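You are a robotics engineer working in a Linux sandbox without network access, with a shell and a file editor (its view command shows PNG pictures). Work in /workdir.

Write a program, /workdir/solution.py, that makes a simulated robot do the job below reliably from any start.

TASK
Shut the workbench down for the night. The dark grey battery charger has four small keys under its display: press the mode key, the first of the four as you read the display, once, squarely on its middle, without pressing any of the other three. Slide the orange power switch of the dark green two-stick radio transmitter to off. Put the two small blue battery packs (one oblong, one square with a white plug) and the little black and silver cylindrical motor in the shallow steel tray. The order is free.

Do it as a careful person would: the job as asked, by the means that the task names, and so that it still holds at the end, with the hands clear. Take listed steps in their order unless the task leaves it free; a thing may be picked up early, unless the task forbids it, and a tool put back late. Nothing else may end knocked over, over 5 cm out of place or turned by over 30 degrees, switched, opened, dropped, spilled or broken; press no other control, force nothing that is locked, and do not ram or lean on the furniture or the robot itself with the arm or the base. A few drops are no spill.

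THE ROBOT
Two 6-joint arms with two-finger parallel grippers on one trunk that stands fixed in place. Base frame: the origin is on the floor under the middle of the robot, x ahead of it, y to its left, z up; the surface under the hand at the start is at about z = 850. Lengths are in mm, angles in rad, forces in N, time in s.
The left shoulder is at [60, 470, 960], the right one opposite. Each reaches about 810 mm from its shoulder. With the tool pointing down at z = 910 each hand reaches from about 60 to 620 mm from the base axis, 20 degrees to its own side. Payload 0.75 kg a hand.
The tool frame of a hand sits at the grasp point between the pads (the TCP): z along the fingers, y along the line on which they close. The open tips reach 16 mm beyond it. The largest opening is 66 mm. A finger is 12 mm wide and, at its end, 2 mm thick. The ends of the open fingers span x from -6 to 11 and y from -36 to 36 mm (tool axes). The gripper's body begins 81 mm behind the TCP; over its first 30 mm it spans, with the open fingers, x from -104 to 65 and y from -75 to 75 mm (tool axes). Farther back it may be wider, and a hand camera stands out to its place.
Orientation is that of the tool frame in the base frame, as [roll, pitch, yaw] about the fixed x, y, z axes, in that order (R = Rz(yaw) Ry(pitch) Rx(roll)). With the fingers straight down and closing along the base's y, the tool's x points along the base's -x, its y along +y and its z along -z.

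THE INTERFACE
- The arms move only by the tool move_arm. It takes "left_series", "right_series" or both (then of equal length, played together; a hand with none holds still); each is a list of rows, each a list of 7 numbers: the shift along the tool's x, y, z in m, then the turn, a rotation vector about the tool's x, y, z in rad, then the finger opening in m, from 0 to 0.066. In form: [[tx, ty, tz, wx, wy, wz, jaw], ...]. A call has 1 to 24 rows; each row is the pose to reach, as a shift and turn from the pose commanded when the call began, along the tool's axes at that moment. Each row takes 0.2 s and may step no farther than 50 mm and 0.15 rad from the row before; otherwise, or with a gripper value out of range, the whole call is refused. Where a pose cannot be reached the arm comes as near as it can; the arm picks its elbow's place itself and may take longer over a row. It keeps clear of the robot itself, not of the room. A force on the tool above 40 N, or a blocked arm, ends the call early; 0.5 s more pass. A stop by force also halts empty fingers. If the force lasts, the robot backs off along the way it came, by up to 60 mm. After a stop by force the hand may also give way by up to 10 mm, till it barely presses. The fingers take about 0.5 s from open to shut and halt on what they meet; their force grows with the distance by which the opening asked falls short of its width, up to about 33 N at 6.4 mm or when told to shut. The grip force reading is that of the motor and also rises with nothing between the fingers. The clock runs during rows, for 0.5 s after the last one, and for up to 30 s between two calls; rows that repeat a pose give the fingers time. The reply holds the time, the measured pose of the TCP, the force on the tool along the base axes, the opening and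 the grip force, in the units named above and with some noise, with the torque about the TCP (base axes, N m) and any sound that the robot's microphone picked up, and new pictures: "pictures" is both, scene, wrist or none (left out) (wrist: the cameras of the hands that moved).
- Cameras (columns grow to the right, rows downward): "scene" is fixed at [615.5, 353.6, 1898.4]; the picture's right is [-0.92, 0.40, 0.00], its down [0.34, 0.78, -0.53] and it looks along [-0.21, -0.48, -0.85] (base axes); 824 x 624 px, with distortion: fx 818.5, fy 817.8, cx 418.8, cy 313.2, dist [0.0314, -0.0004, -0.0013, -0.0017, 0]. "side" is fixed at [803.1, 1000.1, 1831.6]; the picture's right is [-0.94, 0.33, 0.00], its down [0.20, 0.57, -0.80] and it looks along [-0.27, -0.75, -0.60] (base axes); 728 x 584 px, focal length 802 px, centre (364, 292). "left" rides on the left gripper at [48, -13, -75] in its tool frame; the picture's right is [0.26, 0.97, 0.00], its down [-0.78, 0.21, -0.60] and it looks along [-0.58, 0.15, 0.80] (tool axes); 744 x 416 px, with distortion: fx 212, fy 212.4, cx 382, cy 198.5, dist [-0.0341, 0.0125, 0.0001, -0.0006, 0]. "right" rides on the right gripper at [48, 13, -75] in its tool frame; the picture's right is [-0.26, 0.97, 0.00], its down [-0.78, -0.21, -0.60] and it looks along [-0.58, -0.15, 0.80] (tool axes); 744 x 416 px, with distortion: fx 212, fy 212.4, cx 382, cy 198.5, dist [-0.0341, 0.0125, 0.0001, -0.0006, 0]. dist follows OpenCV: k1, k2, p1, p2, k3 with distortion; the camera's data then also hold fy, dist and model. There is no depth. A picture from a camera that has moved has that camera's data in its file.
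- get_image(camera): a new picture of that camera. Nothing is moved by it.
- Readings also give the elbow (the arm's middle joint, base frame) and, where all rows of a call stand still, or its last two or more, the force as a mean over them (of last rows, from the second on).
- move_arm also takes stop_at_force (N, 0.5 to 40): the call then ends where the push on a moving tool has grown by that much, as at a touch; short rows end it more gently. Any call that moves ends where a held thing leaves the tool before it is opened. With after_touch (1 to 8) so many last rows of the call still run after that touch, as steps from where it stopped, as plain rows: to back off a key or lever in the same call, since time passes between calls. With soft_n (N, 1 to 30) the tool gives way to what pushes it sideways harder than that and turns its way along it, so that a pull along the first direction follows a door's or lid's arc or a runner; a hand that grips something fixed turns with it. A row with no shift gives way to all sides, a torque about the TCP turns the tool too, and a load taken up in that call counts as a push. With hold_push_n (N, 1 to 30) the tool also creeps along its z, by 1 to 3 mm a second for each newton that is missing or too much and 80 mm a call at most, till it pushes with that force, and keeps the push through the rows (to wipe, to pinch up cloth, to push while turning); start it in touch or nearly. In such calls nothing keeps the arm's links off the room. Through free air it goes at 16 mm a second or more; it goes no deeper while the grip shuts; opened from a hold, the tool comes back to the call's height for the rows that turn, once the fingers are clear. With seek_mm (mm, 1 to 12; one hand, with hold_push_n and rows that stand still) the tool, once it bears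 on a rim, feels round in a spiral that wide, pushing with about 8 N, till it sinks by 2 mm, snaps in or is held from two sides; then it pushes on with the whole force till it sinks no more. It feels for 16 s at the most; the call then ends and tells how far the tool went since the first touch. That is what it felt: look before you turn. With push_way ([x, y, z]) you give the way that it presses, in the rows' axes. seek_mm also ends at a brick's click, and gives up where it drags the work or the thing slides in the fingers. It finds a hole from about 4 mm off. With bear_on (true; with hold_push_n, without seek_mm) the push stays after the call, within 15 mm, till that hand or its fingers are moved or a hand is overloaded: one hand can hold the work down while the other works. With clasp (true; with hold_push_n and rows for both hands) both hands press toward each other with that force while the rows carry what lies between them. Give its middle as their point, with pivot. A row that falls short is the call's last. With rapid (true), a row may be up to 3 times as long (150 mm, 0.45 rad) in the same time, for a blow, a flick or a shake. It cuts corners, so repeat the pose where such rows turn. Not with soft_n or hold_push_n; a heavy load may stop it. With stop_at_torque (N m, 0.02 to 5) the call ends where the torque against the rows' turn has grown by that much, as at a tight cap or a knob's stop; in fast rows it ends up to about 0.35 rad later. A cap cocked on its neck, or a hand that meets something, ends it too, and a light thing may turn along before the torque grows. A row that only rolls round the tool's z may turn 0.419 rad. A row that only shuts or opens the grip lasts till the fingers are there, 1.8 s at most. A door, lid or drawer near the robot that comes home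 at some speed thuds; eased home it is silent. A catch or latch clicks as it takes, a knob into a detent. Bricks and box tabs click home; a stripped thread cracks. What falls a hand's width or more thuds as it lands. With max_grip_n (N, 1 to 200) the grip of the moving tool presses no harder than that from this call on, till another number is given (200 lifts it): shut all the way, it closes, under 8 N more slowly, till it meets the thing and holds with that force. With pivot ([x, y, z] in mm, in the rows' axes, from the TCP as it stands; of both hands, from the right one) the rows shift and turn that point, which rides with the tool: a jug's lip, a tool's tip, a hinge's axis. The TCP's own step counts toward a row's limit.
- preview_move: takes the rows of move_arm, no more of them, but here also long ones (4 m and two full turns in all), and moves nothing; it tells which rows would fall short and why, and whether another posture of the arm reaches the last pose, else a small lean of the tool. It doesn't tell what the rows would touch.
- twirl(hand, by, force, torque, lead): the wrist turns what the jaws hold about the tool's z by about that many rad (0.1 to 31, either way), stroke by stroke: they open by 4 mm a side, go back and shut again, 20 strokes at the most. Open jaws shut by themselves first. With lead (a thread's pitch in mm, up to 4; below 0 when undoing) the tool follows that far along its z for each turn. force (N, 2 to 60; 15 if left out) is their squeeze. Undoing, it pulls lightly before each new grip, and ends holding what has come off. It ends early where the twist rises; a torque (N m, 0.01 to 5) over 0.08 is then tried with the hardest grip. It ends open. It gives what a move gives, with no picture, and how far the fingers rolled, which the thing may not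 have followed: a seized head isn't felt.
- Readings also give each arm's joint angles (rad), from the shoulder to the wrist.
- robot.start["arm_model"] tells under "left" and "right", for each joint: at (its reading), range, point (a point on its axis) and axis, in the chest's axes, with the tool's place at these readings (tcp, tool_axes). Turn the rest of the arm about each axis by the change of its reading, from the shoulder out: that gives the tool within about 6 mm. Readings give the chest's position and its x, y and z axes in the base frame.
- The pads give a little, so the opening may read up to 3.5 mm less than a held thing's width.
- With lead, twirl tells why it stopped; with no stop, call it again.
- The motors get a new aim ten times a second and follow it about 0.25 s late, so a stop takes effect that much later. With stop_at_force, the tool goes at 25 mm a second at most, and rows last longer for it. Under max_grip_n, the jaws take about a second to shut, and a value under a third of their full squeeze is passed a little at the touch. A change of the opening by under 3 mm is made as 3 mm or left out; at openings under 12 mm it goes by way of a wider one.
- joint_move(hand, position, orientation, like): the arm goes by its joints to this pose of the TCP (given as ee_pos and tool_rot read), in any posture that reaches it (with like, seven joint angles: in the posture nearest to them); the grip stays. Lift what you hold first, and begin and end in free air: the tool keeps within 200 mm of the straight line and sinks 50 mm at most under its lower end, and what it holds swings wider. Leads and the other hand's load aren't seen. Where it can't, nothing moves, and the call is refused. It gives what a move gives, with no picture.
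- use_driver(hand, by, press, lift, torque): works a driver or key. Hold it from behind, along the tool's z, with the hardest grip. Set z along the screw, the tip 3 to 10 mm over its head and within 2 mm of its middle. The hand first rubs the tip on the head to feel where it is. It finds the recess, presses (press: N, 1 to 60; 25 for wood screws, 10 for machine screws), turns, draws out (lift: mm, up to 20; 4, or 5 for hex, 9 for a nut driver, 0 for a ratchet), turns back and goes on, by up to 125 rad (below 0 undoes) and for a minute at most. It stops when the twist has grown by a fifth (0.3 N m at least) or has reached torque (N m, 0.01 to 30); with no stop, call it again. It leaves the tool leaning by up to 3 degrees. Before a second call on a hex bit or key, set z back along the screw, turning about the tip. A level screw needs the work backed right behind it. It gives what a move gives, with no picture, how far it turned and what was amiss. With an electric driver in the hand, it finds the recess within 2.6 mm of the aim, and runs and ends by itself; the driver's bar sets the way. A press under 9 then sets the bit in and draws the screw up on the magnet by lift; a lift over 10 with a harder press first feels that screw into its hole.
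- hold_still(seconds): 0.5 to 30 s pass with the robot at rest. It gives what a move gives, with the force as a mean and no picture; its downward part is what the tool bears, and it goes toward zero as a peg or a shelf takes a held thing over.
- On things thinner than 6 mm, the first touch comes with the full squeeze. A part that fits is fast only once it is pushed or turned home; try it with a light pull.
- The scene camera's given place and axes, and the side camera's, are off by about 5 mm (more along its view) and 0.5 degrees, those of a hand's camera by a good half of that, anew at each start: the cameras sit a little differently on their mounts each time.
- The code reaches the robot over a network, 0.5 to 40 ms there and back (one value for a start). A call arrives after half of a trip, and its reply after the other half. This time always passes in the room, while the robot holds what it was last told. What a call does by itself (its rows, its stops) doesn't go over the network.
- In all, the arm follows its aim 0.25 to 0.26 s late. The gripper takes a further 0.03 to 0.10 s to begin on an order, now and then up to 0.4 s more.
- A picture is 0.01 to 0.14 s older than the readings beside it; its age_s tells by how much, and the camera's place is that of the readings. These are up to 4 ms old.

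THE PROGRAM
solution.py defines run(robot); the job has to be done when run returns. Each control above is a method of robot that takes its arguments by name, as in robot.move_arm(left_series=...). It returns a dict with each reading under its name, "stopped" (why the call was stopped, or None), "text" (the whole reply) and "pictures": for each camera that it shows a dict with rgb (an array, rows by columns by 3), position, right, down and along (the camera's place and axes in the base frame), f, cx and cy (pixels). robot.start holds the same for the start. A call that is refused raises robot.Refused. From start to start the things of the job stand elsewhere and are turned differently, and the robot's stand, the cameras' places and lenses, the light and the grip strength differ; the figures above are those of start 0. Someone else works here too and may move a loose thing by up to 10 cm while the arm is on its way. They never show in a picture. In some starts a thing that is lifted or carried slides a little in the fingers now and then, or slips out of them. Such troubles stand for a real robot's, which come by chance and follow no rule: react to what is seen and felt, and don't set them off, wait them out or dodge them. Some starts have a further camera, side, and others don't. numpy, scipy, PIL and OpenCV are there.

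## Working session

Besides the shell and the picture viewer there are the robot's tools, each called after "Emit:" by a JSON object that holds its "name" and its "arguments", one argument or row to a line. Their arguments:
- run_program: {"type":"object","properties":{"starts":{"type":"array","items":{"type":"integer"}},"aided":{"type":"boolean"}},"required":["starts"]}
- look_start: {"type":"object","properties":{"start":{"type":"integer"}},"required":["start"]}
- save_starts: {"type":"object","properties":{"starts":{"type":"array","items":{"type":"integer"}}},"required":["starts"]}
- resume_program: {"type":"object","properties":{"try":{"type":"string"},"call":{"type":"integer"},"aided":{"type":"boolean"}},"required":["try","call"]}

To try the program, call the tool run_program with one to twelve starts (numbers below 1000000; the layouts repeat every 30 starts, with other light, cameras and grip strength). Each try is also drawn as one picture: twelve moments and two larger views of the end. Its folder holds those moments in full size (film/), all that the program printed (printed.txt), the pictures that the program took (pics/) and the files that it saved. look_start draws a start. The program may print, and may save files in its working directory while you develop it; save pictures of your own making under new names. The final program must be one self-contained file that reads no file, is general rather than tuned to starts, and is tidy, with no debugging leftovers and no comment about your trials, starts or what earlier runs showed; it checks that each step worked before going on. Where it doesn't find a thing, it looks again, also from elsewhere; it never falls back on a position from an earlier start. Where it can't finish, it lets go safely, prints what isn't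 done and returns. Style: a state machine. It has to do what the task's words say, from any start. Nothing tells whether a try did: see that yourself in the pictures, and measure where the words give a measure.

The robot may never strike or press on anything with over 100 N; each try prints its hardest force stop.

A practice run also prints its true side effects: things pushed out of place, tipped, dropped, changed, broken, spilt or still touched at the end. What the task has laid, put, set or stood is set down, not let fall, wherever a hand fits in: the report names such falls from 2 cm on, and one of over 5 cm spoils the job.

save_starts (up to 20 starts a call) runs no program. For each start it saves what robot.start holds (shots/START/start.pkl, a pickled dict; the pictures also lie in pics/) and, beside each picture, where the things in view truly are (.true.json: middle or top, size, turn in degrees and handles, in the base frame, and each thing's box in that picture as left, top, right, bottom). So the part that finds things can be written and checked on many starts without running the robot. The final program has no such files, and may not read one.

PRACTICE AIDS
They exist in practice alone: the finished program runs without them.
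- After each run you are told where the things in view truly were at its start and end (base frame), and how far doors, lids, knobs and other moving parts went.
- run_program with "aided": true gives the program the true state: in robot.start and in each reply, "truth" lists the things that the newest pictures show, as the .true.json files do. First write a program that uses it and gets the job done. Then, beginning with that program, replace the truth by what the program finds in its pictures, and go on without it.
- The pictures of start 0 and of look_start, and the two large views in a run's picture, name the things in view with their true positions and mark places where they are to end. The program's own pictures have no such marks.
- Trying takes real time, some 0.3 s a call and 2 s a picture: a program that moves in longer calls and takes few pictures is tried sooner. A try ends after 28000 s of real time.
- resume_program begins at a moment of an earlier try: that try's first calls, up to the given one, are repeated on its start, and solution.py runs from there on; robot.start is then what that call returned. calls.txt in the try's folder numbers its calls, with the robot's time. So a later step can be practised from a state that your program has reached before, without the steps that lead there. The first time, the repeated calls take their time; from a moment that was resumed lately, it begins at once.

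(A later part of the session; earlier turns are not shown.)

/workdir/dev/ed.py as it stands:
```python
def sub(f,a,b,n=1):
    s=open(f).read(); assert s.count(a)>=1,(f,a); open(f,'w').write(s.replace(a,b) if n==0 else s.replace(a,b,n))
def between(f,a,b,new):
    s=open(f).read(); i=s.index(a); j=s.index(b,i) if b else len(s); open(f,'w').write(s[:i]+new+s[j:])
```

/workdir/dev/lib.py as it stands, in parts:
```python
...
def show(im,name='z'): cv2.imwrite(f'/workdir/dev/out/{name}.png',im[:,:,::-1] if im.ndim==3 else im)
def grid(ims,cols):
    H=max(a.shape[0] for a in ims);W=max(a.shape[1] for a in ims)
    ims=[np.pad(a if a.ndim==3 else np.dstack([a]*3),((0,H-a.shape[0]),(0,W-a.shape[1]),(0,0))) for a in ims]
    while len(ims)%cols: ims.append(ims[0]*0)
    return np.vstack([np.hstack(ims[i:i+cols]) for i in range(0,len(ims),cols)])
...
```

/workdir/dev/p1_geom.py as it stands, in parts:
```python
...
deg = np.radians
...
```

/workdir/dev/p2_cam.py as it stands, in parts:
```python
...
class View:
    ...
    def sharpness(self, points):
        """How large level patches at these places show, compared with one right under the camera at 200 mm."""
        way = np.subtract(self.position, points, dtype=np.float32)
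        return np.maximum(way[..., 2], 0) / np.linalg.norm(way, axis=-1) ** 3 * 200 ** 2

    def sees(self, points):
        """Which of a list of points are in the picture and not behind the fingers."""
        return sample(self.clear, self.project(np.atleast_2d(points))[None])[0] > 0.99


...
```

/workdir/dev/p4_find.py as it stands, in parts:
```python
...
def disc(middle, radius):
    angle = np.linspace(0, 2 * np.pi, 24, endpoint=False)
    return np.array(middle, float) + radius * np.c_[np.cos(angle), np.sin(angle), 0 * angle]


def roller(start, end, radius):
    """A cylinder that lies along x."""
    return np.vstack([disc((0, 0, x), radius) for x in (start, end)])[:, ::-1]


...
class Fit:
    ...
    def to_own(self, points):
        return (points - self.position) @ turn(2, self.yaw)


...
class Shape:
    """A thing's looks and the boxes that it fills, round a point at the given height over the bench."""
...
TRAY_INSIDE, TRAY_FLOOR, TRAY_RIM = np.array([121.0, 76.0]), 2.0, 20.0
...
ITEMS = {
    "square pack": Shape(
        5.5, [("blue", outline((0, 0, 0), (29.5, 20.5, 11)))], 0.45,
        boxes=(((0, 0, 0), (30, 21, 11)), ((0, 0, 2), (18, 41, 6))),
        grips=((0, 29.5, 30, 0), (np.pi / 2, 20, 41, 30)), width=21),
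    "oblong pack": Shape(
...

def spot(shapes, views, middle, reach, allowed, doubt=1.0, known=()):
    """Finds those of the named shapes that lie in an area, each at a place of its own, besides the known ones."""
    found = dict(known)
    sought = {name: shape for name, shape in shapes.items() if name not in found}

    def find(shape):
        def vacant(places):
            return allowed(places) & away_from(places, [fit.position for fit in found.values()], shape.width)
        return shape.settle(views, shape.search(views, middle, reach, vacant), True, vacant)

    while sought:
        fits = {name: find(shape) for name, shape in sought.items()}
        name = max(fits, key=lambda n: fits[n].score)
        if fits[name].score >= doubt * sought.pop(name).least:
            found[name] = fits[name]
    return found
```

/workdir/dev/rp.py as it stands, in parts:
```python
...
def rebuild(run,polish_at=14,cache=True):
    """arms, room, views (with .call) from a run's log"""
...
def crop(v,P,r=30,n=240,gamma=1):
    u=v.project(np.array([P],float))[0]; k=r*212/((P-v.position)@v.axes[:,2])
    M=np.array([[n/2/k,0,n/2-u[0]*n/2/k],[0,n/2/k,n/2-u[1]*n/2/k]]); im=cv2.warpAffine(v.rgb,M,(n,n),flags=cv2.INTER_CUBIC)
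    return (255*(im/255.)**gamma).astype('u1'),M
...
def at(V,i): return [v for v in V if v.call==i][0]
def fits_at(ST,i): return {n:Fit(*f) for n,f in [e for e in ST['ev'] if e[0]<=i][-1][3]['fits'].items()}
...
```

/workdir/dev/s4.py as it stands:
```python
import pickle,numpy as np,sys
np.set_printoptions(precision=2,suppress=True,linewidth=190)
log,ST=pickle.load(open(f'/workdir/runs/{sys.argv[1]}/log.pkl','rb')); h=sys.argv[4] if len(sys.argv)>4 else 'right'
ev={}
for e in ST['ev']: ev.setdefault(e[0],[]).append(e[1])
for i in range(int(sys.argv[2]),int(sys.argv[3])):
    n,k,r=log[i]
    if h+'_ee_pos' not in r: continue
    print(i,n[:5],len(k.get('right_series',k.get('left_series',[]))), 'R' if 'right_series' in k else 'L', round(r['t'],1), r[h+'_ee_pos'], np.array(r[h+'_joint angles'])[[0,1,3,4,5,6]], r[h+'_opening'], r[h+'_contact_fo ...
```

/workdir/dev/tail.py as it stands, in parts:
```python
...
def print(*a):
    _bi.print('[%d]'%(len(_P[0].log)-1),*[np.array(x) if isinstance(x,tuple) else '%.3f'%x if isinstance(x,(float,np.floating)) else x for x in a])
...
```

Emit:
{"name": "run_program", "arguments": {
  "starts": [100,101,102,103,104,105]
}}

```text
start 100: the program ran to its end; ended at 357 s after 109 calls; force stops 0; side effects: none; picture: runs/068_start100/film.png
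truly, at the start (base frame, mm): charger mode key middle [759.0, -262.0, 883.0], slid to -0.0 (shut 0.0, open 1.0); radio power switch middle [461.0, 180.0, 892.0], slid to 10.0 (shut 0.0, open 10.0); flat battery pack middle [381.0, -139.0, 856.0], turned 15.0 degrees; steel parts tray top [475.0, -50.0, 852.0], turned -90.0 degrees; small battery pack middle [331.0, 30.0, 855.0], turned 50.0 degrees; brushless motor middle [497.0, -156.0, 858.0], turned -54.0 degrees; charger minus key middle [761.0, -280.0, 883.0], slid to -0.0 (shut 0.0, open 1.0); charger plus key middle [764.0, -298.0, 883.0], slid to -0.0 (shut 0.0, open 1.0); charger start key middle [766.0, -315.0, 883.0], slid to -0.0 (shut 0.0, open 1.0); steering stick middle [489.0, 134.0, 913.0], turned to 0.0 degrees (shut 0.0, open 25.0); throttle stick middle [489.0, 226.0, 913.0], turned to -0.0 degrees (shut 0.0, open 25.0); radio transmitter middle [489.0, 180.0, 869.0], turned -90.0 degrees; steel parts tray middle [475.0, -50.0, 860.0], turned -90.0 degrees; front left wheel middle [581.0, -432.0, 938.0], turned to -0.0 degrees (shut 0.0, open 360.0); charge lead socket middle [594.0, -534.0, 857.0], turned 49.0 degrees
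truly, at the end (base frame, mm): charger mode key middle [759.0, -262.0, 883.0], slid to -0.0 (shut 0.0, open 1.0); radio power switch middle [448.0, 180.0, 892.0], slid to -0.0 (shut 0.0, open 10.0); flat battery pack middle [465.0, -80.0, 858.0], turned 89.0 degrees; steel parts tray top [475.0, -50.0, 852.0], turned -90.0 degrees; small battery pack middle [470.0, -21.0, 857.0], turned 34.0 degrees; brushless motor middle [489.0, -50.0, 860.0], turned -21.0 degrees; charger minus key middle [761.0, -280.0, 883.0], slid to -0.0 (shut 0.0, open 1.0); charger plus key middle [764.0, -298.0, 883.0], slid to -0.0 (shut 0.0, open 1.0); charger start key middle [766.0, -315.0, 883.0], slid to -0.0 (shut 0.0, open 1.0); front left wheel middle [581.0, -432.0, 938.0], turned to -0.0 degrees (shut 0.0, open 360.0); charge lead socket middle [594.0, -534.0, 857.0], turned 49.0 degrees; motor lead middle [593.0, -487.0, 856.0], turned -90.0 degrees; front right wheel middle [581.0, -330.0, 966.0], turned to -0.0 degrees (shut 0.0, open 360.0)
truly, parts that move: charger mode key slides from 0 (shut) to 1 (open) mm: -0 at the start, -0 to 1.2 on the way, -0 at the end; radio power switch slides from 0 (shut) to 10 (open) mm: 10 at the start, -0 to 10 on the way, -0 at the end; charger minus key slides from 0 (shut) to 1 (open) mm: -0 at the start, -0 to -0 on the way, -0 at the end; charger plus key slides from 0 (shut) to 1 (open) mm: -0 at the start, -0 to -0 on the way, -0 at the end; charger start key slides from 0 (shut) to 1 (open) mm: -0 at the start, -0 to -0 on the way, -0 at the end; steering stick turns from 0 (shut) to 25 (open) degrees: 0 at the start, 0 to 0 on the way, 0 at the end; throttle stick turns from 0 (shut) to 25 (open) degrees: -0 at the start, -0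 to -0 on the way, 0 at the end; front left wheel turns from 0 (shut) to 360 (open) degrees: -0 at the start, -0 to -0 on the way, -0 at the end
[75] in tray obl 0.89 squ 0.77 mot 0.58
[78] knob [-28.2  -0.2]
[88] knob [-38.2  -0.3]
[101] panel [ 755.6 -265.6  880.4] 9 0.20
[101] aim [-0.7  0.1 19.2] [ 46 -40  61 -99  76 -48]
[102] heard: click
[102] press [-1.5 -0.8 -2.7]
[107] in tray obl 0.90 squ 0.77 mot 0.58
[109] The workbench is shut down.
[109] cpu 106 mem 501

start 101: the program ran to its end; ended at 345 s after 105 calls; force stops 0; side effects: none; picture: runs/068_start101/film.png
truly, at the start (base frame, mm): charger mode key middle [759.0, -262.0, 883.0], slid to -0.0 (shut 0.0, open 1.0); radio power switch middle [344.0, 180.0, 892.0], slid to 10.0 (shut 0.0, open 10.0); flat battery pack middle [314.0, -160.0, 856.0], turned -123.0 degrees; steel parts tray top [358.0, -50.0, 852.0], turned -90.0 degrees; small battery pack middle [265.0, 1.0, 855.0], turned 81.0 degrees; brushless motor middle [286.0, -270.0, 858.0], turned -30.0 degrees; charger minus key middle [761.0, -280.0, 883.0], slid to -0.0 (shut 0.0, open 1.0); charger plus key middle [764.0, -298.0, 883.0], slid to -0.0 (shut 0.0, open 1.0); charger start key middle [766.0, -315.0, 883.0], slid to -0.0 (shut 0.0, open 1.0); steering stick middle [372.0, 134.0, 913.0], turned to 0.0 degrees (shut 0.0, open 25.0); throttle stick middle [372.0, 226.0, 913.0], turned to -0.0 degrees (shut 0.0, open 25.0); radio transmitter middle [372.0, 180.0, 869.0], turned -90.0 degrees; steel parts tray middle [358.0, -50.0, 860.0], turned -90.0 degrees; cleaning brush middle [518.0, 250.0, 867.0], turned -10.0 degrees
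truly, at the end (base frame, mm): charger mode key middle [759.0, -262.0, 883.0], slid to -0.0 (shut 0.0, open 1.0); radio power switch middle [331.0, 180.0, 892.0], slid to -0.0 (shut 0.0, open 10.0); flat battery pack middle [357.0, -79.0, 858.0], turned -91.0 degrees; steel parts tray top [358.0, -50.0, 852.0], turned -90.0 degrees; small battery pack middle [353.0, -18.0, 857.0], turned 6.0 degrees; brushless motor middle [377.0, -49.0, 860.0], turned 91.0 degrees; charger minus key middle [761.0, -280.0, 883.0], slid to -0.0 (shut 0.0, open 1.0); charger plus key middle [764.0, -298.0, 883.0], slid to -0.0 (shut 0.0, open 1.0); charger start key middle [766.0, -315.0, 883.0], slid to -0.0 (shut 0.0, open 1.0); front left wheel middle [581.0, -432.0, 938.0], turned to -0.0 degrees (shut 0.0, open 360.0); charge lead socket middle [594.0, -534.0, 857.0], turned 49.0 degrees; motor lead middle [593.0, -487.0, 856.0], turned -90.0 degrees; throttle stick middle [369.0, 226.0, 913.0], turned to 0.0 degrees (shut 0.0, open 25.0)
truly, parts that move: charger mode key slides from 0 (shut) to 1 (open) mm: -0 at the start, -0 to 1.2 on the way, -0 at the end; radio power switch slides from 0 (shut) to 10 (open) mm: 10 at the start, -0 to 10 on the way, -0 at the end; charger minus key slides from 0 (shut) to 1 (open) mm: -0 at the start, -0 to -0 on the way, -0 at the end; charger plus key slides from 0 (shut) to 1 (open) mm: -0 at the start, -0 to -0 on the way, -0 at the end; charger start key slides from 0 (shut) to 1 (open) mm: -0 at the start, -0 to -0 on the way, -0 at the end; steering stick turns from 0 (shut) to 25 (open) degrees: 0 at the start, 0 to 0 on the way, 0 at the end; throttle stick turns from 0 (shut) to 25 (open) degrees: -0 at the start, -0 to -0 on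 the way, 0 at the end; front left wheel turns from 0 (shut) to 360 (open) degrees: -0 at the start, -0 to -0 on the way, -0 at the end
[74] in tray obl 0.88 squ 0.87 mot 0.69
[76] knob [-28.2   0. ]
[85] knob [-38.2   0. ]
[93] panel [ 760.2 -260.5  882.8] 9 0.30
[93] aim [ 0.2  0.1 10.4] [ 45 -37  57 -95  74 -34]
[94] heard: click
[94] press [-0.5 -1.5 -0.9]
[101] in tray obl 0.89 squ 0.87 mot 0.69
[105] The workbench is shut down.
[105] cpu 110 mem 507

start 102: the program ran to its end; ended at 788 s after 236 calls; force stops 0; side effects: motor tipped; picture: runs/068_start102/film.png
truly, at the start (base frame, mm): charger mode key middle [759.0, -262.0, 883.0], slid to -0.0 (shut 0.0, open 1.0); radio power switch middle [457.0, 180.0, 892.0], slid to 10.0 (shut 0.0, open 10.0); flat battery pack middle [349.0, -56.0, 856.0], turned 25.0 degrees; steel parts tray top [471.0, -50.0, 852.0], turned -90.0 degrees; small battery pack middle [331.0, 134.0, 855.0], turned -63.0 degrees; brushless motor middle [380.0, -271.0, 858.0], turned -21.0 degrees; charger minus key middle [761.0, -280.0, 883.0], slid to -0.0 (shut 0.0, open 1.0); charger plus key middle [764.0, -298.0, 883.0], slid to -0.0 (shut 0.0, open 1.0); charger start key middle [766.0, -315.0, 883.0], slid to -0.0 (shut 0.0, open 1.0); steering stick middle [485.0, 134.0, 913.0], turned to 0.0 degrees (shut 0.0, open 25.0); throttle stick middle [485.0, 226.0, 913.0], turned to -0.0 degrees (shut 0.0, open 25.0); radio transmitter middle [485.0, 180.0, 869.0], turned -90.0 degrees; steel parts tray middle [471.0, -50.0, 860.0], turned -90.0 degrees; front left wheel middle [581.0, -432.0, 938.0], turned to -0.0 degrees (shut 0.0, open 360.0); left steering knuckle middle [581.0, -422.0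, 941.0], turned to 0.0 degrees (shut 0.0, open 28.0); charge lead socket middle [594.0, -534.0, 857.0], turned 49.0 degrees
truly, at the end (base frame, mm): charger mode key middle [759.0, -262.0, 883.0], slid to -0.0 (shut 0.0, open 1.0); radio power switch middle [444.0, 180.0, 892.0], slid to -0.0 (shut 0.0, open 10.0); flat battery pack middle [458.0, -79.0, 858.0], turned 85.0 degrees; steel parts tray top [471.0, -50.0, 852.0], turned -90.0 degrees; small battery pack middle [465.0, -20.0, 857.0], turned -63.0 degrees; brushless motor middle [460.0, -177.0, 860.0], turned -135.0 degrees; charger minus key middle [761.0, -280.0, 883.0], slid to -0.0 (shut 0.0, open 1.0); charger plus key middle [764.0, -298.0, 883.0], slid to -0.0 (shut 0.0, open 1.0); charger start key middle [766.0, -315.0, 883.0], slid to -0.0 (shut 0.0, open 1.0); steel parts tray middle [471.0, -50.0, 860.0], turned -90.0 degrees; front right wheel middle [581.0, -330.0, 966.0], turned to -0.0 degrees (shut 0.0, open 360.0); right steering knuckle middle [581.0, -340.0, 963.0], turned to 0.0 degrees (shut 0.0, open 28.0); steering tie rod middle [566.0, -382.0, 957.0], turned to -0.0 degrees (shut 0.0, open 30.0); light kit lead middle [593.0, -335.0, 859.0], turned -90.0 degrees; cream pack balance plug middle [656.0, -326.0, 988.0], turned -35.0 degrees; battery strap middle [675.0, -318.0, 1003.0], turned to 180.0 degrees (shut 0.0, open 180.0)
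truly, parts that move: charger mode key slides from 0 (shut) to 1 (open) mm: -0 at the start, -0 to 1.2 on the way, -0 at the end; radio power switch slides from 0 (shut) to 10 (open) mm: 10 at the start, -0 to 10 on the way, -0 at the end; charger minus key slides from 0 (shut) to 1 (open) mm: -0 at the start, -0 to -0 on the way, -0 at the end; charger plus key slides from 0 (shut) to 1 (open) mm: -0 at the start, -0 to -0 on the way, -0 at the end; charger start key slides from 0 (shut) to 1 (open) mm: -0 at the start, -0 to -0 on the way, -0 at the end; steering stick turns from 0 (shut) to 25 (open) degrees: 0 at the start, 0 to 0 on the way, 0 at the end; throttle stick turns from 0 (shut) to 25 (open) degrees: -0 at the start, -0 to -0 on the way, -0 at the end; front left wheel turns from 0 (shut) to 360 (open) degrees: -0 at the start, -0 to -0 on the way, -0 at the end
[70] STOP stopped in row 10 (right hand): the held thing left the tool; the commanded pose is now the measured one
[71] motor: stopped in row 10 (right hand): the held thing left the tool; the commanded pose is now the measured one
[75] in tray obl 0.88 squ 0.84
[106] motor: the motor is not to be seen
[140] motor: the motor is not to be seen
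[146] knob [-29.    0.4]
[155] knob [-38.2   0.1]
[163] panel [ 760.  -255.5  882.1] 9 0.29
[163] aim [-0.1 -0.7 16.7] [ 46 -37  55 -92  75 -39]
[164] heard: click
[164] press [-1.  -1.9 -1.5]
[171] in tray obl 0.88 squ 0.84
[202] motor: the motor is not to be seen
[236] motor: the motor is not to be seen
[236] Traceback (most recent call last):
  File "solution.py", line 1652, in run
    try: j.run()
         ~~~~~^^
  File "solution.py", line 1223, in run
    state = state()
  File "solution.py", line 1631, in g
    if STATE['n']>MAXREC: raise KeyError('dev abort')
                          ^^^^^^^^^^^^^^^^^^^^^^^^^^^
KeyError: 'dev abort'

[236] cpu 161 mem 650

start 103: the program ran to its end; ended at 335 s after 103 calls; force stops 0; side effects: none; picture: runs/068_start103/film.png
truly, at the start (base frame, mm): charger mode key middle [759.0, -312.0, 883.0], slid to -0.0 (shut 0.0, open 1.0); radio power switch middle [406.0, 175.0, 892.0], slid to 10.0 (shut 0.0, open 10.0); flat battery pack middle [442.0, -162.0, 856.0], turned 166.0 degrees; steel parts tray top [420.0, -55.0, 852.0], turned -90.0 degrees; small battery pack middle [289.0, -124.0, 855.0], turned -180.0 degrees; brushless motor middle [399.0, -233.0, 858.0], turned 26.0 degrees; charger minus key middle [761.0, -330.0, 883.0], slid to -0.0 (shut 0.0, open 1.0); charger plus key middle [764.0, -348.0, 883.0], slid to -0.0 (shut 0.0, open 1.0); charger start key middle [766.0, -365.0, 883.0], slid to -0.0 (shut 0.0, open 1.0); steering stick middle [434.0, 129.0, 913.0], turned to 0.0 degrees (shut 0.0, open 25.0); throttle stick middle [434.0, 221.0, 913.0], turned to -0.0 degrees (shut 0.0, open 25.0); radio transmitter middle [434.0, 175.0, 869.0], turned -90.0 degrees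; steel parts tray middle [420.0, -55.0, 860.0], turned -90.0 degrees; cleaning brush middle [580.0, 245.0, 867.0], turned -10.0 degrees
truly, at the end (base frame, mm): charger mode key middle [759.0, -312.0, 883.0], slid to -0.0 (shut 0.0, open 1.0); radio power switch middle [392.0, 175.0, 892.0], slid to 0.2 (shut 0.0, open 10.0); flat battery pack middle [421.0, -86.0, 858.0], turned -89.0 degrees; steel parts tray top [420.0, -55.0, 852.0], turned -90.0 degrees; small battery pack middle [414.0, -24.0, 857.0], turned -164.0 degrees; brushless motor middle [440.0, -53.0, 860.0], turned 72.0 degrees; charger minus key middle [761.0, -330.0, 883.0], slid to -0.0 (shut 0.0, open 1.0); charger plus key middle [764.0, -348.0, 883.0], slid to -0.0 (shut 0.0, open 1.0); charger start key middle [766.0, -365.0, 883.0], slid to -0.0 (shut 0.0, open 1.0); front left wheel middle [581.0, -482.0, 938.0], turned to -0.0 degrees (shut 0.0, open 360.0); front right wheel middle [581.0, -380.0, 966.0], turned to -0.0 degrees (shut 0.0, open 360.0); charge lead socket middle [594.0, -584.0, 857.0], turned 49.0 degrees; motor lead middle [593.0, -537.0, 856.0], turned -90.0 degrees
truly, parts that move: charger mode key slides from 0 (shut) to 1 (open) mm: -0 at the start, -0 to 1.2 on the way, -0 at the end; radio power switch slides from 0 (shut) to 10 (open) mm: 10 at the start, 0.2 to 10 on the way, 0.2 at the end; charger minus key slides from 0 (shut) to 1 (open) mm: -0 at the start, -0 to -0 on the way, -0 at the end; charger plus key slides from 0 (shut) to 1 (open) mm: -0 at the start, -0 to -0 on the way, -0 at the end; charger start key slides from 0 (shut) to 1 (open) mm: -0 at the start, -0 to -0 on the way, -0 at the end; steering stick turns from 0 (shut) to 25 (open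) degrees: 0 at the start, 0 to 0 on the way, -0 at the end; throttle stick turns from 0 (shut) to 25 (open) degrees: -0 at the start, -0.1 to -0 on the way, -0 at the end; front left wheel turns from 0 (shut) to 360 (open) degrees: -0 at the start, -0 to -0 on the way, -0 at the end
[71] in tray mot 0.65 obl 0.88 squ 0.82
[75] knob [-28.8   0. ]
[84] knob [-38.   0.]
[93] panel [ 758.7 -308.   883.5] 9 0.34
[95] aim [ 0.2 -0.5 10.7] [ 41 -37  54 -92  86 -33]
[96] heard: click
[96] press [ 0.6 -1.2 -0.3]
[101] in tray mot 0.64 obl 0.89 squ 0.83
[103] The workbench is shut down.
[103] cpu 104 mem 508

start 104: the program ran to its end; ended at 344 s after 107 calls; force stops 0; side effects: none; picture: runs/068_start104/film.png
truly, at the start (base frame, mm): charger mode key middle [759.0, -312.0, 883.0], slid to -0.0 (shut 0.0, open 1.0); radio power switch middle [458.0, 130.0, 892.0], slid to 10.0 (shut 0.0, open 10.0); flat battery pack middle [385.0, -127.0, 856.0], turned -120.0 degrees; steel parts tray top [472.0, -100.0, 852.0], turned -90.0 degrees; small battery pack middle [296.0, -30.0, 855.0], turned 14.0 degrees; brushless motor middle [337.0, -220.0, 858.0], turned 84.0 degrees; charger minus key middle [761.0, -330.0, 883.0], slid to -0.0 (shut 0.0, open 1.0); charger plus key middle [764.0, -348.0, 883.0], slid to -0.0 (shut 0.0, open 1.0); charger start key middle [766.0, -365.0, 883.0], slid to -0.0 (shut 0.0, open 1.0); steering stick middle [486.0, 84.0, 913.0], turned to 0.0 degrees (shut 0.0, open 25.0); throttle stick middle [486.0, 176.0, 913.0], turned to -0.0 degrees (shut 0.0, open 25.0); radio transmitter middle [486.0, 130.0, 869.0], turned -90.0 degrees; steel parts tray middle [472.0, -100.0, 860.0], turned -90.0 degrees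; front left wheel middle [581.0, -482.0, 938.0], turned to -0.0 degrees (shut 0.0, open 360.0); cleaning brush middle [632.0, 200.0, 867.0], turned -10.0 degrees
truly, at the end (base frame, mm): charger mode key middle [759.0, -312.0, 883.0], slid to -0.0 (shut 0.0, open 1.0); radio power switch middle [446.0, 131.0, 892.0], slid to -0.0 (shut 0.0, open 10.0); flat battery pack middle [483.0, -131.0, 858.0], turned -90.0 degrees; steel parts tray top [472.0, -100.0, 852.0], turned -90.0 degrees; small battery pack middle [467.0, -70.0, 857.0], turned 14.0 degrees; brushless motor middle [490.0, -96.0, 860.0], turned 114.0 degrees; charger minus key middle [761.0, -330.0, 883.0], slid to -0.0 (shut 0.0, open 1.0); charger plus key middle [764.0, -348.0, 883.0], slid to -0.0 (shut 0.0, open 1.0); charger start key middle [766.0, -365.0, 883.0], slid to -0.0 (shut 0.0, open 1.0); steering tie rod middle [566.0, -432.0, 957.0], turned to -0.0 degrees (shut 0.0, open 30.0); front left wheel middle [581.0, -482.0, 938.0], turned to -0.0 degrees (shut 0.0, open 360.0); front right wheel middle [581.0, -380.0, 966.0], turned to -0.0 degrees (shut 0.0, open 360.0); charge lead socket middle [594.0, -584.0, 857.0], turned 49.0 degrees; motor lead middle [593.0, -537.0, 856.0], turned -90.0 degrees
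truly, parts that move: charger mode key slides from 0 (shut) to 1 (open) mm: -0 at the start, -0 to 1.2 on the way, -0 at the end; radio power switch slides from 0 (shut) to 10 (open) mm: 10 at the start, -0 to 10 on the way, -0 at the end; charger minus key slides from 0 (shut) to 1 (open) mm: -0 at the start, -0 to -0 on the way, -0 at the end; charger plus key slides from 0 (shut) to 1 (open) mm: -0 at the start, -0 to -0 on the way, -0 at the end; charger start key slides from 0 (shut) to 1 (open) mm: -0 at the start, -0 to -0 on the way, -0 at the end; steering stick turns from 0 (shut) to 25 (open) degrees: 0 at the start, 0 to 0 on the way, -0 at the end; throttle stick turns from 0 (shut) to 25 (open) degrees: -0 at the start, -0 to -0 on the way, -0 at the end; front left wheel turns from 0 (shut) to 360 (open) degrees: -0 at the start, -0 to -0 on the way, -0 at the end
[71] in tray obl 0.89 squ 0.82 mot 0.63
[74] knob [-28.5   0.2]
[86] knob [-37.8   0. ]
[99] panel [ 752.1 -309.4  877.8] 8 0.34
[100] aim [-0.4 -0.3 14.5] [ 41 -41  64 -98  82 -24]
[101] heard: click
[101] press [-0.1 -0.5 -1.5]
[106] in tray obl 0.87 squ 0.84 mot 0.63
[107] The workbench is shut down.
[107] cpu 107 mem 498

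start 105: the program ran to its end; ended at 378 s after 114 calls; force stops 0; side effects: none; picture: runs/068_start105/film.png
truly, at the start (base frame, mm): charger mode key middle [759.0, -262.0, 883.0], slid to -0.0 (shut 0.0, open 1.0); radio power switch middle [406.0, 118.0, 892.0], slid to 10.0 (shut 0.0, open 10.0); flat battery pack middle [254.0, -261.0, 856.0], turned 40.0 degrees; steel parts tray top [420.0, -112.0, 852.0], turned -90.0 degrees; small battery pack middle [248.0, 26.0, 855.0], turned -92.0 degrees; brushless motor middle [338.0, -247.0, 858.0], turned -44.0 degrees; charger minus key middle [761.0, -280.0, 883.0], slid to -0.0 (shut 0.0, open 1.0); charger plus key middle [764.0, -298.0, 883.0], slid to -0.0 (shut 0.0, open 1.0); charger start key middle [766.0, -315.0, 883.0], slid to -0.0 (shut 0.0, open 1.0); steel parts tray middle [420.0, -112.0, 860.0], turned -90.0 degrees; front right wheel middle [581.0, -330.0, 966.0], turned to -0.0 degrees (shut 0.0, open 360.0); steering tie rod middle [566.0, -382.0, 957.0], turned to -0.0 degrees (shut 0.0, open 30.0); throttle stick middle [434.0, 164.0, 913.0], turned to -0.0 degrees (shut 0.0, open 25.0); steering stick middle [434.0, 72.0, 913.0], turned to 0.0 degrees (shut 0.0, open 25.0); pickup body shell middle [689.0, 405.0, 888.0], turned -90.0 degrees; left steering knuckle middle [581.0, -422.0, 941.0], turned to 0.0 degrees (shut 0.0, open 28.0)
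truly, at the end (base frame, mm): charger mode key middle [759.0, -262.0, 883.0], slid to -0.0 (shut 0.0, open 1.0); radio power switch middle [392.0, 119.0, 892.0], slid to -0.0 (shut 0.0, open 10.0); flat battery pack middle [422.0, -77.0, 858.0], turned 39.0 degrees; steel parts tray top [420.0, -112.0, 852.0], turned -90.0 degrees; small battery pack middle [416.0, -142.0, 857.0], turned -11.0 degrees; brushless motor middle [400.0, -105.0, 860.0], turned -89.0 degrees; charger minus key middle [761.0, -280.0, 883.0], slid to -0.0 (shut 0.0, open 1.0); charger plus key middle [764.0, -298.0, 883.0], slid to -0.0 (shut 0.0, open 1.0); charger start key middle [766.0, -315.0, 883.0], slid to -0.0 (shut 0.0, open 1.0); front left wheel middle [581.0, -432.0, 938.0], turned to -0.0 degrees (shut 0.0, open 360.0); left steering knuckle middle [581.0, -422.0, 941.0], turned to 0.0 degrees (shut 0.0, open 28.0); steering tie rod middle [566.0, -382.0, 957.0], turned to -0.0 degrees (shut 0.0, open 30.0); right steering knuckle middle [581.0, -340.0, 963.0], turned to 0.0 degrees (shut 0.0, open 28.0); motor lead middle [593.0, -487.0, 856.0], turned -90.0 degrees; front right wheel middle [581.0, -330.0, 966.0], turned to -0.0 degrees (shut 0.0, open 360.0)
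truly, parts that move: charger mode key slides from 0 (shut) to 1 (open) mm: -0 at the start, -0 to 1.2 on the way, -0 at the end; radio power switch slides from 0 (shut) to 10 (open) mm: 10 at the start, -0 to 10 on the way, -0 at the end; charger minus key slides from 0 (shut) to 1 (open) mm: -0 at the start, -0 to -0 on the way, -0 at the end; charger plus key slides from 0 (shut) to 1 (open) mm: -0 at the start, -0 to -0 on the way, -0 at the end; charger start key slides from 0 (shut) to 1 (open) mm: -0 at the start, -0 to -0 on the way, -0 at the end; front right wheel turns from 0 (shut) to 360 (open) degrees: -0 at the start, -0 to -0 on the way, -0 at the end; steering tie rod turns from 0 (shut) to 30 (open) degrees: -0 at the start, -0 to -0 on the way, -0 at the end; throttle stick turns from 0 (shut) to 25 (open) degrees: -0 at the start, -0 to -0 on the way, -0 at the end
[46] oblong pack: the fingers closed to 0 mm
[74] in tray squ 0.82 mot 0.65 obl 0.88
[77] knob [-28.2  -0.4]
[92] knob [-38.   0.]
[105] panel [ 757.  -267.2  882.5] 8 0.40
[106] aim [ 0.3 -0.3 16.8] [ 45 -41  63 -98  73 -48]
[107] heard: click
[107] press [ 1.2  0.  -1.3]
[112] in tray squ 0.81 mot 0.66 obl 0.87
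[114] The workbench is shut down.
[114] cpu 111 mem 510
```

```bash
cd /workdir/dev; cat ev.py | head -30; python s4.py 068_start102 62 80; ls ../runs/068_start102/pics | grep png | tr '\n' ' '
```

```text
import sys,pickle,numpy as np,cv2
from lib import show,grid
np.set_printoptions(precision=1,suppress=True,linewidth=190)
run=sys.argv[1]; log,ST=pickle.load(open(f'/workdir/runs/{run}/log.pkl','rb'))
if len(sys.argv)==2:
    print(' '.join('%d:%s'%(e[0],e[1]) for e in ST['ev']))
    print('pics',[i for i,(n,k,r) in enumerate(log) if r.get('pictures')])
else:
    ims=[]
    for i in map(int,sys.argv[2:]):
        for s,p in log[i][2]['pictures'].items():
            im=np.array(p['rgb']).copy(); cv2.putText(im,str(i),(5,25),0,0.9,(255,255,0),2); ims.append(cv2.resize(im,None,fx=.7,fy=.7,interpolation=cv2.INTER_AREA))
    show(grid(ims,3))
62 move_ 24 L 205.0 [251.2, -601.6, 1132.6] [-0.58 -0.38  1.71 -0.03  1.83 -0.13] 65.9 [2.5, -1.9, -0.2]  
63 move_ 12 L 207.9 [251.1, -601.5, 1132.7] [-0.58 -0.38  1.71 -0.03  1.83 -0.13] 65.9 [1.4, -1.8, 0.8]  
64 move_ 21 R 213.1 [378.2, -247.7, 983.3] [ 0.78  0.32  1.47 -0.33  1.67 -1.2 ] 65.9 [-11.0, -11.1, -2.4]  ['hover']
65 move_ 9 R 217.2 [387.7, -259.2, 917.4] [ 0.64  0.32  1.65 -0.14  1.38 -0.6 ] 31.9 [2.4, 3.3, 5.5]  ['take_hold']
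66 move_ 5 R 219.4 [386.9, -264.2, 893.7] [ 0.64  0.34  1.7  -0.15  1.3  -0.61] 31.9 [-1.5, 0.0, 4.1]  
67 move_ 7 R 221.3 [384.4, -268.8, 870.5] [ 0.63  0.36  1.75 -0.15  1.23 -0.61] 31.9 [1.4, 1.7, 6.5]  
68 move_ 4 R 222.8 [384.4, -269.0, 870.0] [ 0.63  0.36  1.75 -0.15  1.23 -0.61] 14.0 [-3.4, -1.9, 6.3]  
69 move_ 7 R 224.7 [383.6, -268.3, 896.8] [ 0.63  0.33  1.71 -0.15  1.31 -0.61] 14.0 [0.1, 0.1, -9.9]  ['carry']
70 move_ 21 R 228.0 [430.5, -159.5, 900.6] [ 0.8   0.52  1.38 -0.26  1.27 -1.58] 0.0 [7.4, 7.7, 3.0]  
71 joint 0 L 228.7 [430.3, -159.6, 900.3] [ 0.8   0.52  1.38 -0.26  1.27 -1.58] 0.0 [4.1, 2.9, -1.3]  ['recover', 'let_go']
72 move_ 8 R 230.9 [430.0, -160.3, 955.5] [ 0.8   0.47  1.28 -0.25  1.42 -1.61] 0.0 [7.6, 7.8, -3.0]  ['check_tray']
73 move_ 12 R 234.0 [446.3, -55.7, 983.9] [ 0.95  0.6   1.   -0.38  1.32 -2.56] 65.9 [-1.4, -4.0, 1.5]  
74 move_ 8 R 237.8 [427.7, -95.4, 939.8] [ 0.87  0.24  1.91 -0.85  0.27 -2.25] 65.9 [9.9, 14.2, -3.5]  
75 move_ 9 R 241.0 [412.8, -20.2, 945.7] [ 1.18  0.76  1.02 -0.88  1.39 -2.59] 65.9 [-8.5, -23.3, -1.8]  ['choose', 'find_item']
76 move_ 9 R 244.3 [407.3, -159.3, 982.4] [ 0.91  0.29  1.51 -0.45  1.24 -2.23] 65.9 [9.1, 11.1, -1.5]  
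77 move_ 11 R 248.0 [384.6, -189.7, 971.1] [ 0.87  0.11  1.8  -0.41  1.01 -1.14] 65.9 [8.4, 10.7, -1.8]  
78 move_ 22 R 254.1 [254.4, -602.1, 1130.3] [-0.57 -0.37  1.71 -0.03  1.83 -0.13] 65.9 [4.2, -1.5, -5.1]  
79 move_ 11 L 257.3 [254.1, -601.8, 1131.5] [-0.57 -0.37  1.71 -0.03  1.83 -0.13] 65.9 [4.7, -2.2, -1.4]  
000_left.png 000_right.png 000_scene.png 000_side.png 004_left.png 006_left.png 010_left.png 014_left.png 016_left.png 018_left.png 019_left.png 024_right.png 025_right.png 030_right.png 034_right.png 036_right.png 038_right.png 039_right.png 041_right.png 043_right.png 044_right.png 051_right.png 061_right.png 062_right.png 066_left.png 072_left.png 083_left.png 087_right.png 088_right.png 094_right.png 098_right.png 099_right.png 100_right.png 102_right.png 103_right.png 106_left.png 107_left.png 110_left.png 114_left.png 115_left.png 116_left.png 118_left.png 121_right.png 122_right.png 126_right.png 129_right.png 131_right.png 132_right.png 133_right.png 134_right.png 138_right.png 142_right.png 144_right.png 146_left.png 147_left.png 151_left.png 154_left.png 155_left.png 156_left.png 158_left.png 161_right.png 162_right.png 166_right.png 169_right.png 170_right.png 171_right.png 172_right.png 174_right.png 177_right.png 184_left.png 185_left.png 194_left.png 196_right.png 202_right.png 203_right.png 210_right.png 211_right.png 212_right.png 213_right.png 214_right.png 217_left.png 218_left.png 221_left.png 224_left.png 225_left.png 226_left.png 227_left.png 231_right.png 232_right.png 235_right.png 238_right.png 239_right.png 241_right.png 242_right.png 243_right.png 246_right.png 250_right.png 251_right.png 254_left.png 255_left.png 258_left.png 261_left.png 262_left.png 263_left.png 264_left.png 268_right.png 269_right.png 272_right.png 275_right.png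 276_right.png 277_right.png 278_right.png 279_right.png 283_right.png 
```

```bash
cd /workdir/dev; python - <<'E'
from rp import *
arms,room,V,TT,log,ST=rebuild('068_start102')
print(log[70][2]['text'][:900]); print(log[70][2].get('heard'), log[71][2].get('heard'))
P=np.array([460,-177,860.])
vs=[v for v in V if v.call>69 and v.sees(P)[0]]
vs=sorted(vs,key=lambda v:-v.sharpness(P))[:15]
ims=[]
for v in vs:
    im,M=crop(v,P,32,240); cv2.putText(im,'%d %.0f'%(v.call,np.linalg.norm(v.position-P)),(3,16),0,0.55,(255,255,0),1); ims.append(im)
show(grid(ims,5))
E
```

```text
t: 228.0
left_ee_pos: [266.3, 599.6, 1127.8]
left_tool_rot: [-3.122, 0.018, -2.557]
left_contact_force: [-1.9, -2.1, -2.9]
left_ft_torque: [0.12, -0.21, -0.05]
left_opening: 65.9
left_grip_force: 0.0
left_joint angles: [-0.578, -0.368, 0.0, 1.717, 0.021, 1.775, 0.01]
left_elbow: [16.0, 441.0, 1261.0]
right_ee_pos: [430.5, -159.5, 900.6]
right_tool_rot: [3.1, -0.243, -0.679]
right_contact_force: [7.4, 7.7, 3.0]
right_ft_torque: [-0.32, 0.29, -0.09]
right_opening: 0.0
right_grip_force: 23.5
right_joint angles: [0.798, 0.52, 0.0, 1.377, -0.257, 1.272, -1.581]
right_elbow: [200.2, -326.2, 1190.9]
right joints allow a turn about the tool's z of: [4.538, -1.396]
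chest position: [-0.1, -0.0, 960.2]
chest axes: [[1.0, 0.0, 0.0], [0.0, 1.0, 0.0], [0.0, 0.0, 1.0]]
stopped in row 10 (right hand): the held thing left the tool; the commanded pose is now the measured one
None None
```

View /workdir/dev/out/z.png

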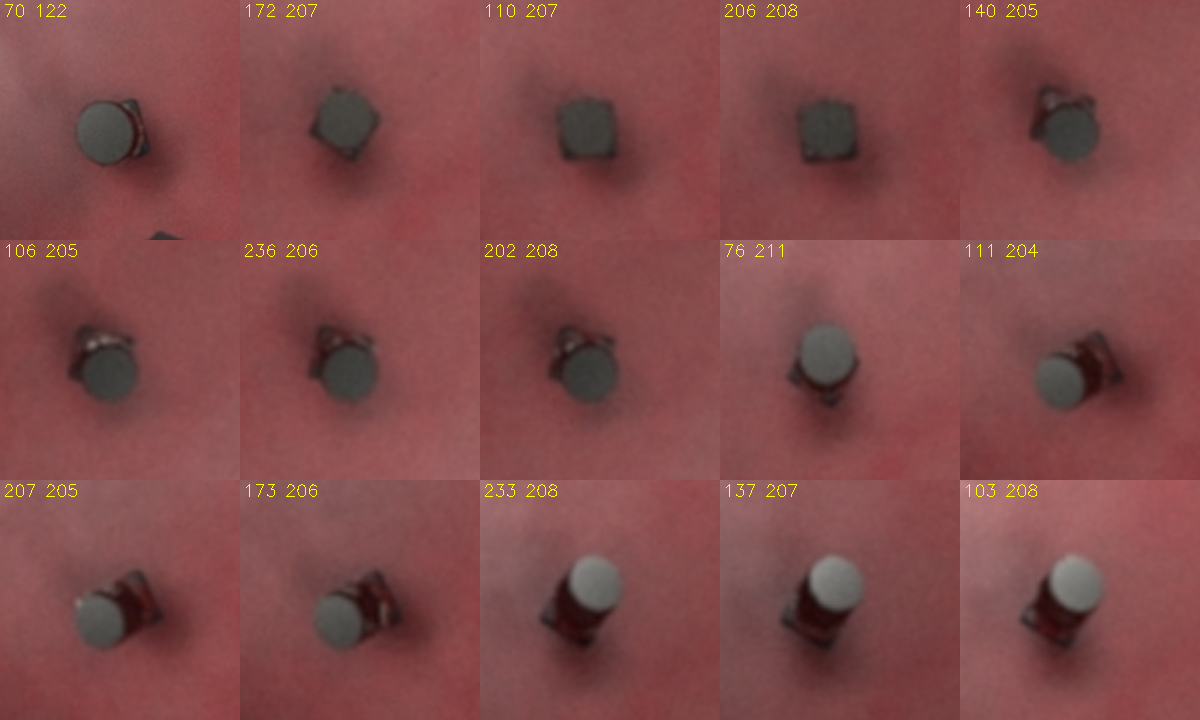

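```bash
cd /workdir/runs; grep -l "held thing left" */printed.txt | while read f; do echo $f $(grep -h "held thing left" $f | grep -v STOP | cut -c1-50); done; ls -d */ | wc -l; for d in */; do n=$(wc -l < $d/calls.txt); grep -q "tray" $d/printed.txt && [ $n -gt 60 ] && echo -n "$d "; done | wc -w; grep -h "no longer between\|closed to" */printed.txt; cd ../dev; python s4.py 068_start105 38 56; python ev.py 068_start105 | head -3
```

```text
018_start11/printed.txt [47] oblong pack: stopped in row 6 (left hand): th
019_start11/printed.txt [28] square pack: stopped in row 8 (right hand): t
068_start102/printed.txt [71] motor: stopped in row 10 (right hand): the he
135
60
[26] square pack: the fingers closed to 0 mm
[46] oblong pack: the fingers closed to 0 mm
38 move_ 4 R 142.6 [421.8, -75.7, 870.2] [ 0.83  0.71  1.13  0.01  1.28 -1.46] 37.0 [6.6, 6.7, 1.8]  
39 move_ 7 R 144.6 [422.8, -76.7, 891.3] [ 0.82  0.7   1.07  0.01  1.36 -1.46] 37.0 [2.1, 3.1, -7.1]  ['check_tray']
40 move_ 18 R 149.1 [391.7, -99.0, 978.1] [ 1.    0.49  1.19 -0.41  1.47 -1.85] 65.7 [2.5, 5.6, 5.9]  ['choose', 'find_item']
41 move_ 9 R 152.9 [218.7, 23.3, 974.8] [ 1.41  0.5   1.19 -0.41  1.37 -2.05] 65.7 [0.4, -1.2, 2.0]  ['hover']
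42 move_ 18 R 158.8 [244.4, 33.4, 917.7] [ 1.22  0.68  1.03  0.01  1.42 -0.35] 38.9 [-9.9, -24.1, -4.2]  ['take_hold']
43 move_ 5 R 160.8 [245.1, 34.2, 891.7] [ 1.22  0.69  1.08  0.01  1.33 -0.36] 38.9 [0.9, 4.5, 5.0]  
44 move_ 7 R 162.8 [244.8, 34.0, 870.0] [ 1.22  0.71  1.12  0.01  1.28 -0.36] 38.9 [1.9, 4.1, 5.5]  
45 move_ 4 R 164.3 [244.0, 33.7, 869.3] [ 1.22  0.71  1.12  0.01  1.28 -0.36] 0.0 [0.2, 1.1, 4.3]  
46 move_ 4 R 166.3 [244.0, 33.6, 869.6] [ 1.22  0.71  1.12  0.01  1.28 -0.36] 38.9 [-4.3, -12.5, -2.0]  ['recover', 'let_go']
47 move_ 8 R 168.4 [243.6, 32.8, 922.2] [ 1.22  0.67  1.03  0.01  1.42 -0.36] 38.9 [2.9, 9.4, -4.2]  ['choose', 'find_item']
48 move_ 18 R 173.0 [217.4, 24.2, 975.2] [ 1.41  0.5   1.19 -0.41  1.37 -2.05] 66.0 [1.7, 9.1, -3.7]  
49 move_ 6 R 175.6 [271.8, -38.3, 976.1] [ 1.28  0.41  1.33 -0.41  1.4  -1.86] 66.0 [5.1, 21.0, 0.9]  ['hover']
50 move_ 15 R 180.8 [300.6, -37.6, 920.0] [ 1.06  0.51  1.31  0.01  1.29 -0.61] 38.9 [-5.8, -9.6, 1.2]  ['take_hold']
51 move_ 5 R 182.9 [298.7, -38.8, 889.1] [ 1.06  0.54  1.36  0.01  1.22 -0.61] 38.9 [-6.4, -12.8, -0.1]  
52 move_ 4 R 184.2 [298.9, -38.3, 890.5] [ 1.06  0.54  1.36  0.01  1.22 -0.62] 38.9 [0.1, 1.0, -6.4]  
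53 move_ 6 R 186.0 [299.2, -37.9, 871.2] [ 1.06  0.56  1.39  0.01  1.16 -0.62] 38.9 [2.5, 3.9, 5.9]  
54 move_ 4 R 187.5 [299.4, -37.5, 870.5] [ 1.06  0.56  1.4   0.01  1.15 -0.62] 21.8 [4.4, 6.4, 10.4]  
55 move_ 6 R 189.2 [298.3, -38.8, 897.5] [ 1.06  0.53  1.35  0.01  1.24 -0.61] 21.8 [-2.5, -3.8, -8.6]  ['carry']
0:choose 0:survey 27:check_tray 28:choose 28:find_item 29:hover 30:take_hold 34:carry 35:set_down 39:check_tray 40:choose 40:find_item 41:hover 42:take_hold 46:recover 46:let_go 47:choose 47:find_item 49:hover 50:take_hold 55:carry 56:set_down 60:check_tray 61:choose 61:find_item 62:hover 63:take_hold 68:carry 69:set_down 73:check_tray 74:choose 74:find_switch 80:slide_switch 91:choose 91:find_switch 92:choose 92:find_key 96:plan_key 96:aim_at_key 106:press_key 107:leave_key 109:check_tray 112:choose 112:finish
pics [0, 4, 5, 8, 11, 12, 13, 14, 17, 18, 21, 24, 25, 26, 27, 28, 29, 30, 35, 40, 41, 42, 48, 49, 50, 56, 61, 62, 63, 69, 74, 77, 82, 92, 96, 104, 105, 112]
```

```bash
cd /workdir/dev; python - <<'E'
from ed import *
sub('p4_find.py','''

def spot(''','''# The motor may come to stand on its end when it slips out of the fingers.
STANDING_MOTOR = Shape(
    10.5, [("metal", [(roller(-10.5, 10.5, 13.5)[:, ::-1], -1), (roller(-10.5, 10.5, 9.5)[:, ::-1], 0),
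                      (disc((0, 0, 10.5), 7.5), 1)]),
           ("ground", [(roller(-10.5, 10.5, 15)[:, ::-1], 1), (roller(-10.5, 10.5, 10)[:, ::-1], 0),
                       (roller(-10.5, 10.5, 7)[:, ::-1], -1)])], 0.6,
    boxes=(((0, 0, 0), (16, 16, 21)),),
    grips=tuple((direction, 14, 21, 0) for direction in deg(np.arange(0, 180, 30))), step=deg(90))


def spot(''')
E
cat > u2.py <<'E'
from rp import *
arms,room,V,TT,log,ST=rebuild('068_start102')
P=np.array([460,-177,860.]); last=np.array([428,-160,857.])
F=fits_at(ST,76); tray=F['tray']
def allowed(p): return ~(np.abs(tray.to_own(p)[..., :2]) < TRAY_INSIDE / 2 + 6).all(-1)
for calls in ([76],[77],[76,77],[103],[106],[110],[111],[110,111],[137],[140],[172,173]):
    vs=[at(V,i) for i in calls]; t=time.time()
    print(calls,*[spot({'m':s},vs,last,130,allowed,0.01).get('m') for s in (ITEMS['motor'],STANDING_MOTOR)],'%.1f'%(time.time()-t),sep=' | ')
print('lying')
for run in sys.argv[1:]:
    arms,room,V,TT,log,ST=rebuild(run)
    for e in [e for e in ST['ev'] if e[1]=='hover']:
        F=fits_at(ST,e[0]); tray=F['tray']; radio=F['transmitter']; v=at(V,e[0]); last=F[e[2]].position
        def al(p): return allowed(p)&(np.abs(radio.to_own(p)[..., :2] - [-18, 0]) > [75, 86]).any(-1)
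        print(run,e[2][:5],*[spot({'m':s},[v],last,130,al,0.01).get('m') for s in (ITEMS['motor'],STANDING_MOTOR)],sep=' | ')
E
python u2.py 068_start100 068_start101 068_start103 068_start105 067_start96 067_start113
```

```text
[76] | [ 459.  -173.5  857.5] 180 0.34 | [ 460.5 -172.5  860.5] -36 0.82 | 0.2
[77] | [ 460.5 -172.   857.5] 200 0.33 | [ 460.  -173.5  860.5] -36 0.57 | 0.2
[76, 77] | [ 459.5 -172.5  857.5] 182 0.28 | [ 460.5 -173.   860.5] -48 0.70 | 0.2
[103] | [ 462.5 -173.   857.5] 111 0.34 | [ 461.  -172.5  860.5] -72 0.69 | 0.2
[106] | [ 465.  -172.5  857.5] 6 0.25 | [ 461.5 -173.   860.5] -48 0.82 | 0.2
[110] | [ 464.5 -172.5  857.5] 11 0.27 | [ 461.  -172.5  860.5] -36 0.88 | 0.2
[111] | [ 461.  -171.5  857.5] 201 0.35 | [ 460.  -174.   860.5] -24 0.65 | 0.2
[110, 111] | [ 459.  -172.5  857.5] 187 0.26 | [ 460.5 -173.   860.5] -60 0.76 | 0.2
[137] | [ 460.  -175.   857.5] 159 0.36 | [ 460.5 -172.   860.5] -24 0.69 | 0.2
[140] | [ 462.5 -173.   857.5] 6 0.31 | [ 461.  -173.   860.5] -60 0.79 | 0.2
[172, 173] | [ 459.  -172.5  857.5] 187 0.28 | [ 460.5 -173.5  860.5] -72 0.77 | 0.4
lying
068_start100 | squar | [ 486.5 -160.5  857.5] 71 0.47 | [ 373.5 -137.   860.5] -60 0.35
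068_start100 | oblon | [340.5  27.  857.5] 251 0.22 | [337.   35.  860.5] -48 0.49
068_start100 | motor | [ 495.  -159.   857.5] 36 0.57 | [ 491.5 -161.5  860.5] -24 0.73
068_start101 | squar | [ 343.5 -226.5  857.5] 311 0.31 | [228.  -58.  860.5] -60 0.54
068_start101 | oblon | [272.    5.5 857.5] 287 0.20 | [265.5  11.  860.5] -36 0.42
068_start101 | motor | [ 286.  -270.   857.5] 58 0.68 | [ 284.  -274.5  860.5] -72 0.76
068_start103 | squar | [ 398.  -231.5  857.5] 116 0.46 | [ 398.5 -225.5  860.5] -72 0.39
068_start103 | oblon | [ 283.  -114.5  857.5] 19 0.19 | [ 277.  -122.   860.5] -24 0.44
068_start103 | motor | [ 399.  -230.5  857.5] 116 0.50 | [ 400.5 -234.5  860.5] -72 0.71
068_start105 | squar | [ 335.  -249.   857.5] 45 0.51 | [ 328.  -253.   860.5] -24 0.56
068_start105 | oblon | [253.5  23.5 857.5] 300 0.20 | [245.5  14.5 860.5] -48 0.48
068_start105 | oblon | [309.  -52.  857.5] 73 0.24 | [300.5 -57.5 860.5] -36 0.45
068_start105 | motor | [ 334.5 -249.5  857.5] 45 0.57 | [ 331.5 -252.5  860.5] -72 0.69
067_start96 | squar | [412.5 -39.  857.5] 21 0.11 | [230.   26.  860.5] -24 0.47
067_start96 | oblon | [336.  -75.  857.5] 37 0.20 | [334.  -85.  860.5] -36 0.46
067_start96 | motor | [ 525.5 -329.   857.5] 77 0.50 | [ 524.5 -332.5  860.5] -24 0.71
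067_start113 | squar | [ 319.  -334.   857.5] 294 0.30 | [ 273.  -168.5  860.5] -60 0.60
067_start113 | oblon | [321.  -57.  857.5] 135 0.16 | [309.5 -61.  860.5] -24 0.46
067_start113 | motor | [ 432.5 -288.5  857.5] 9 0.62 | [ 428.  -289.   860.5] -72 0.75
```

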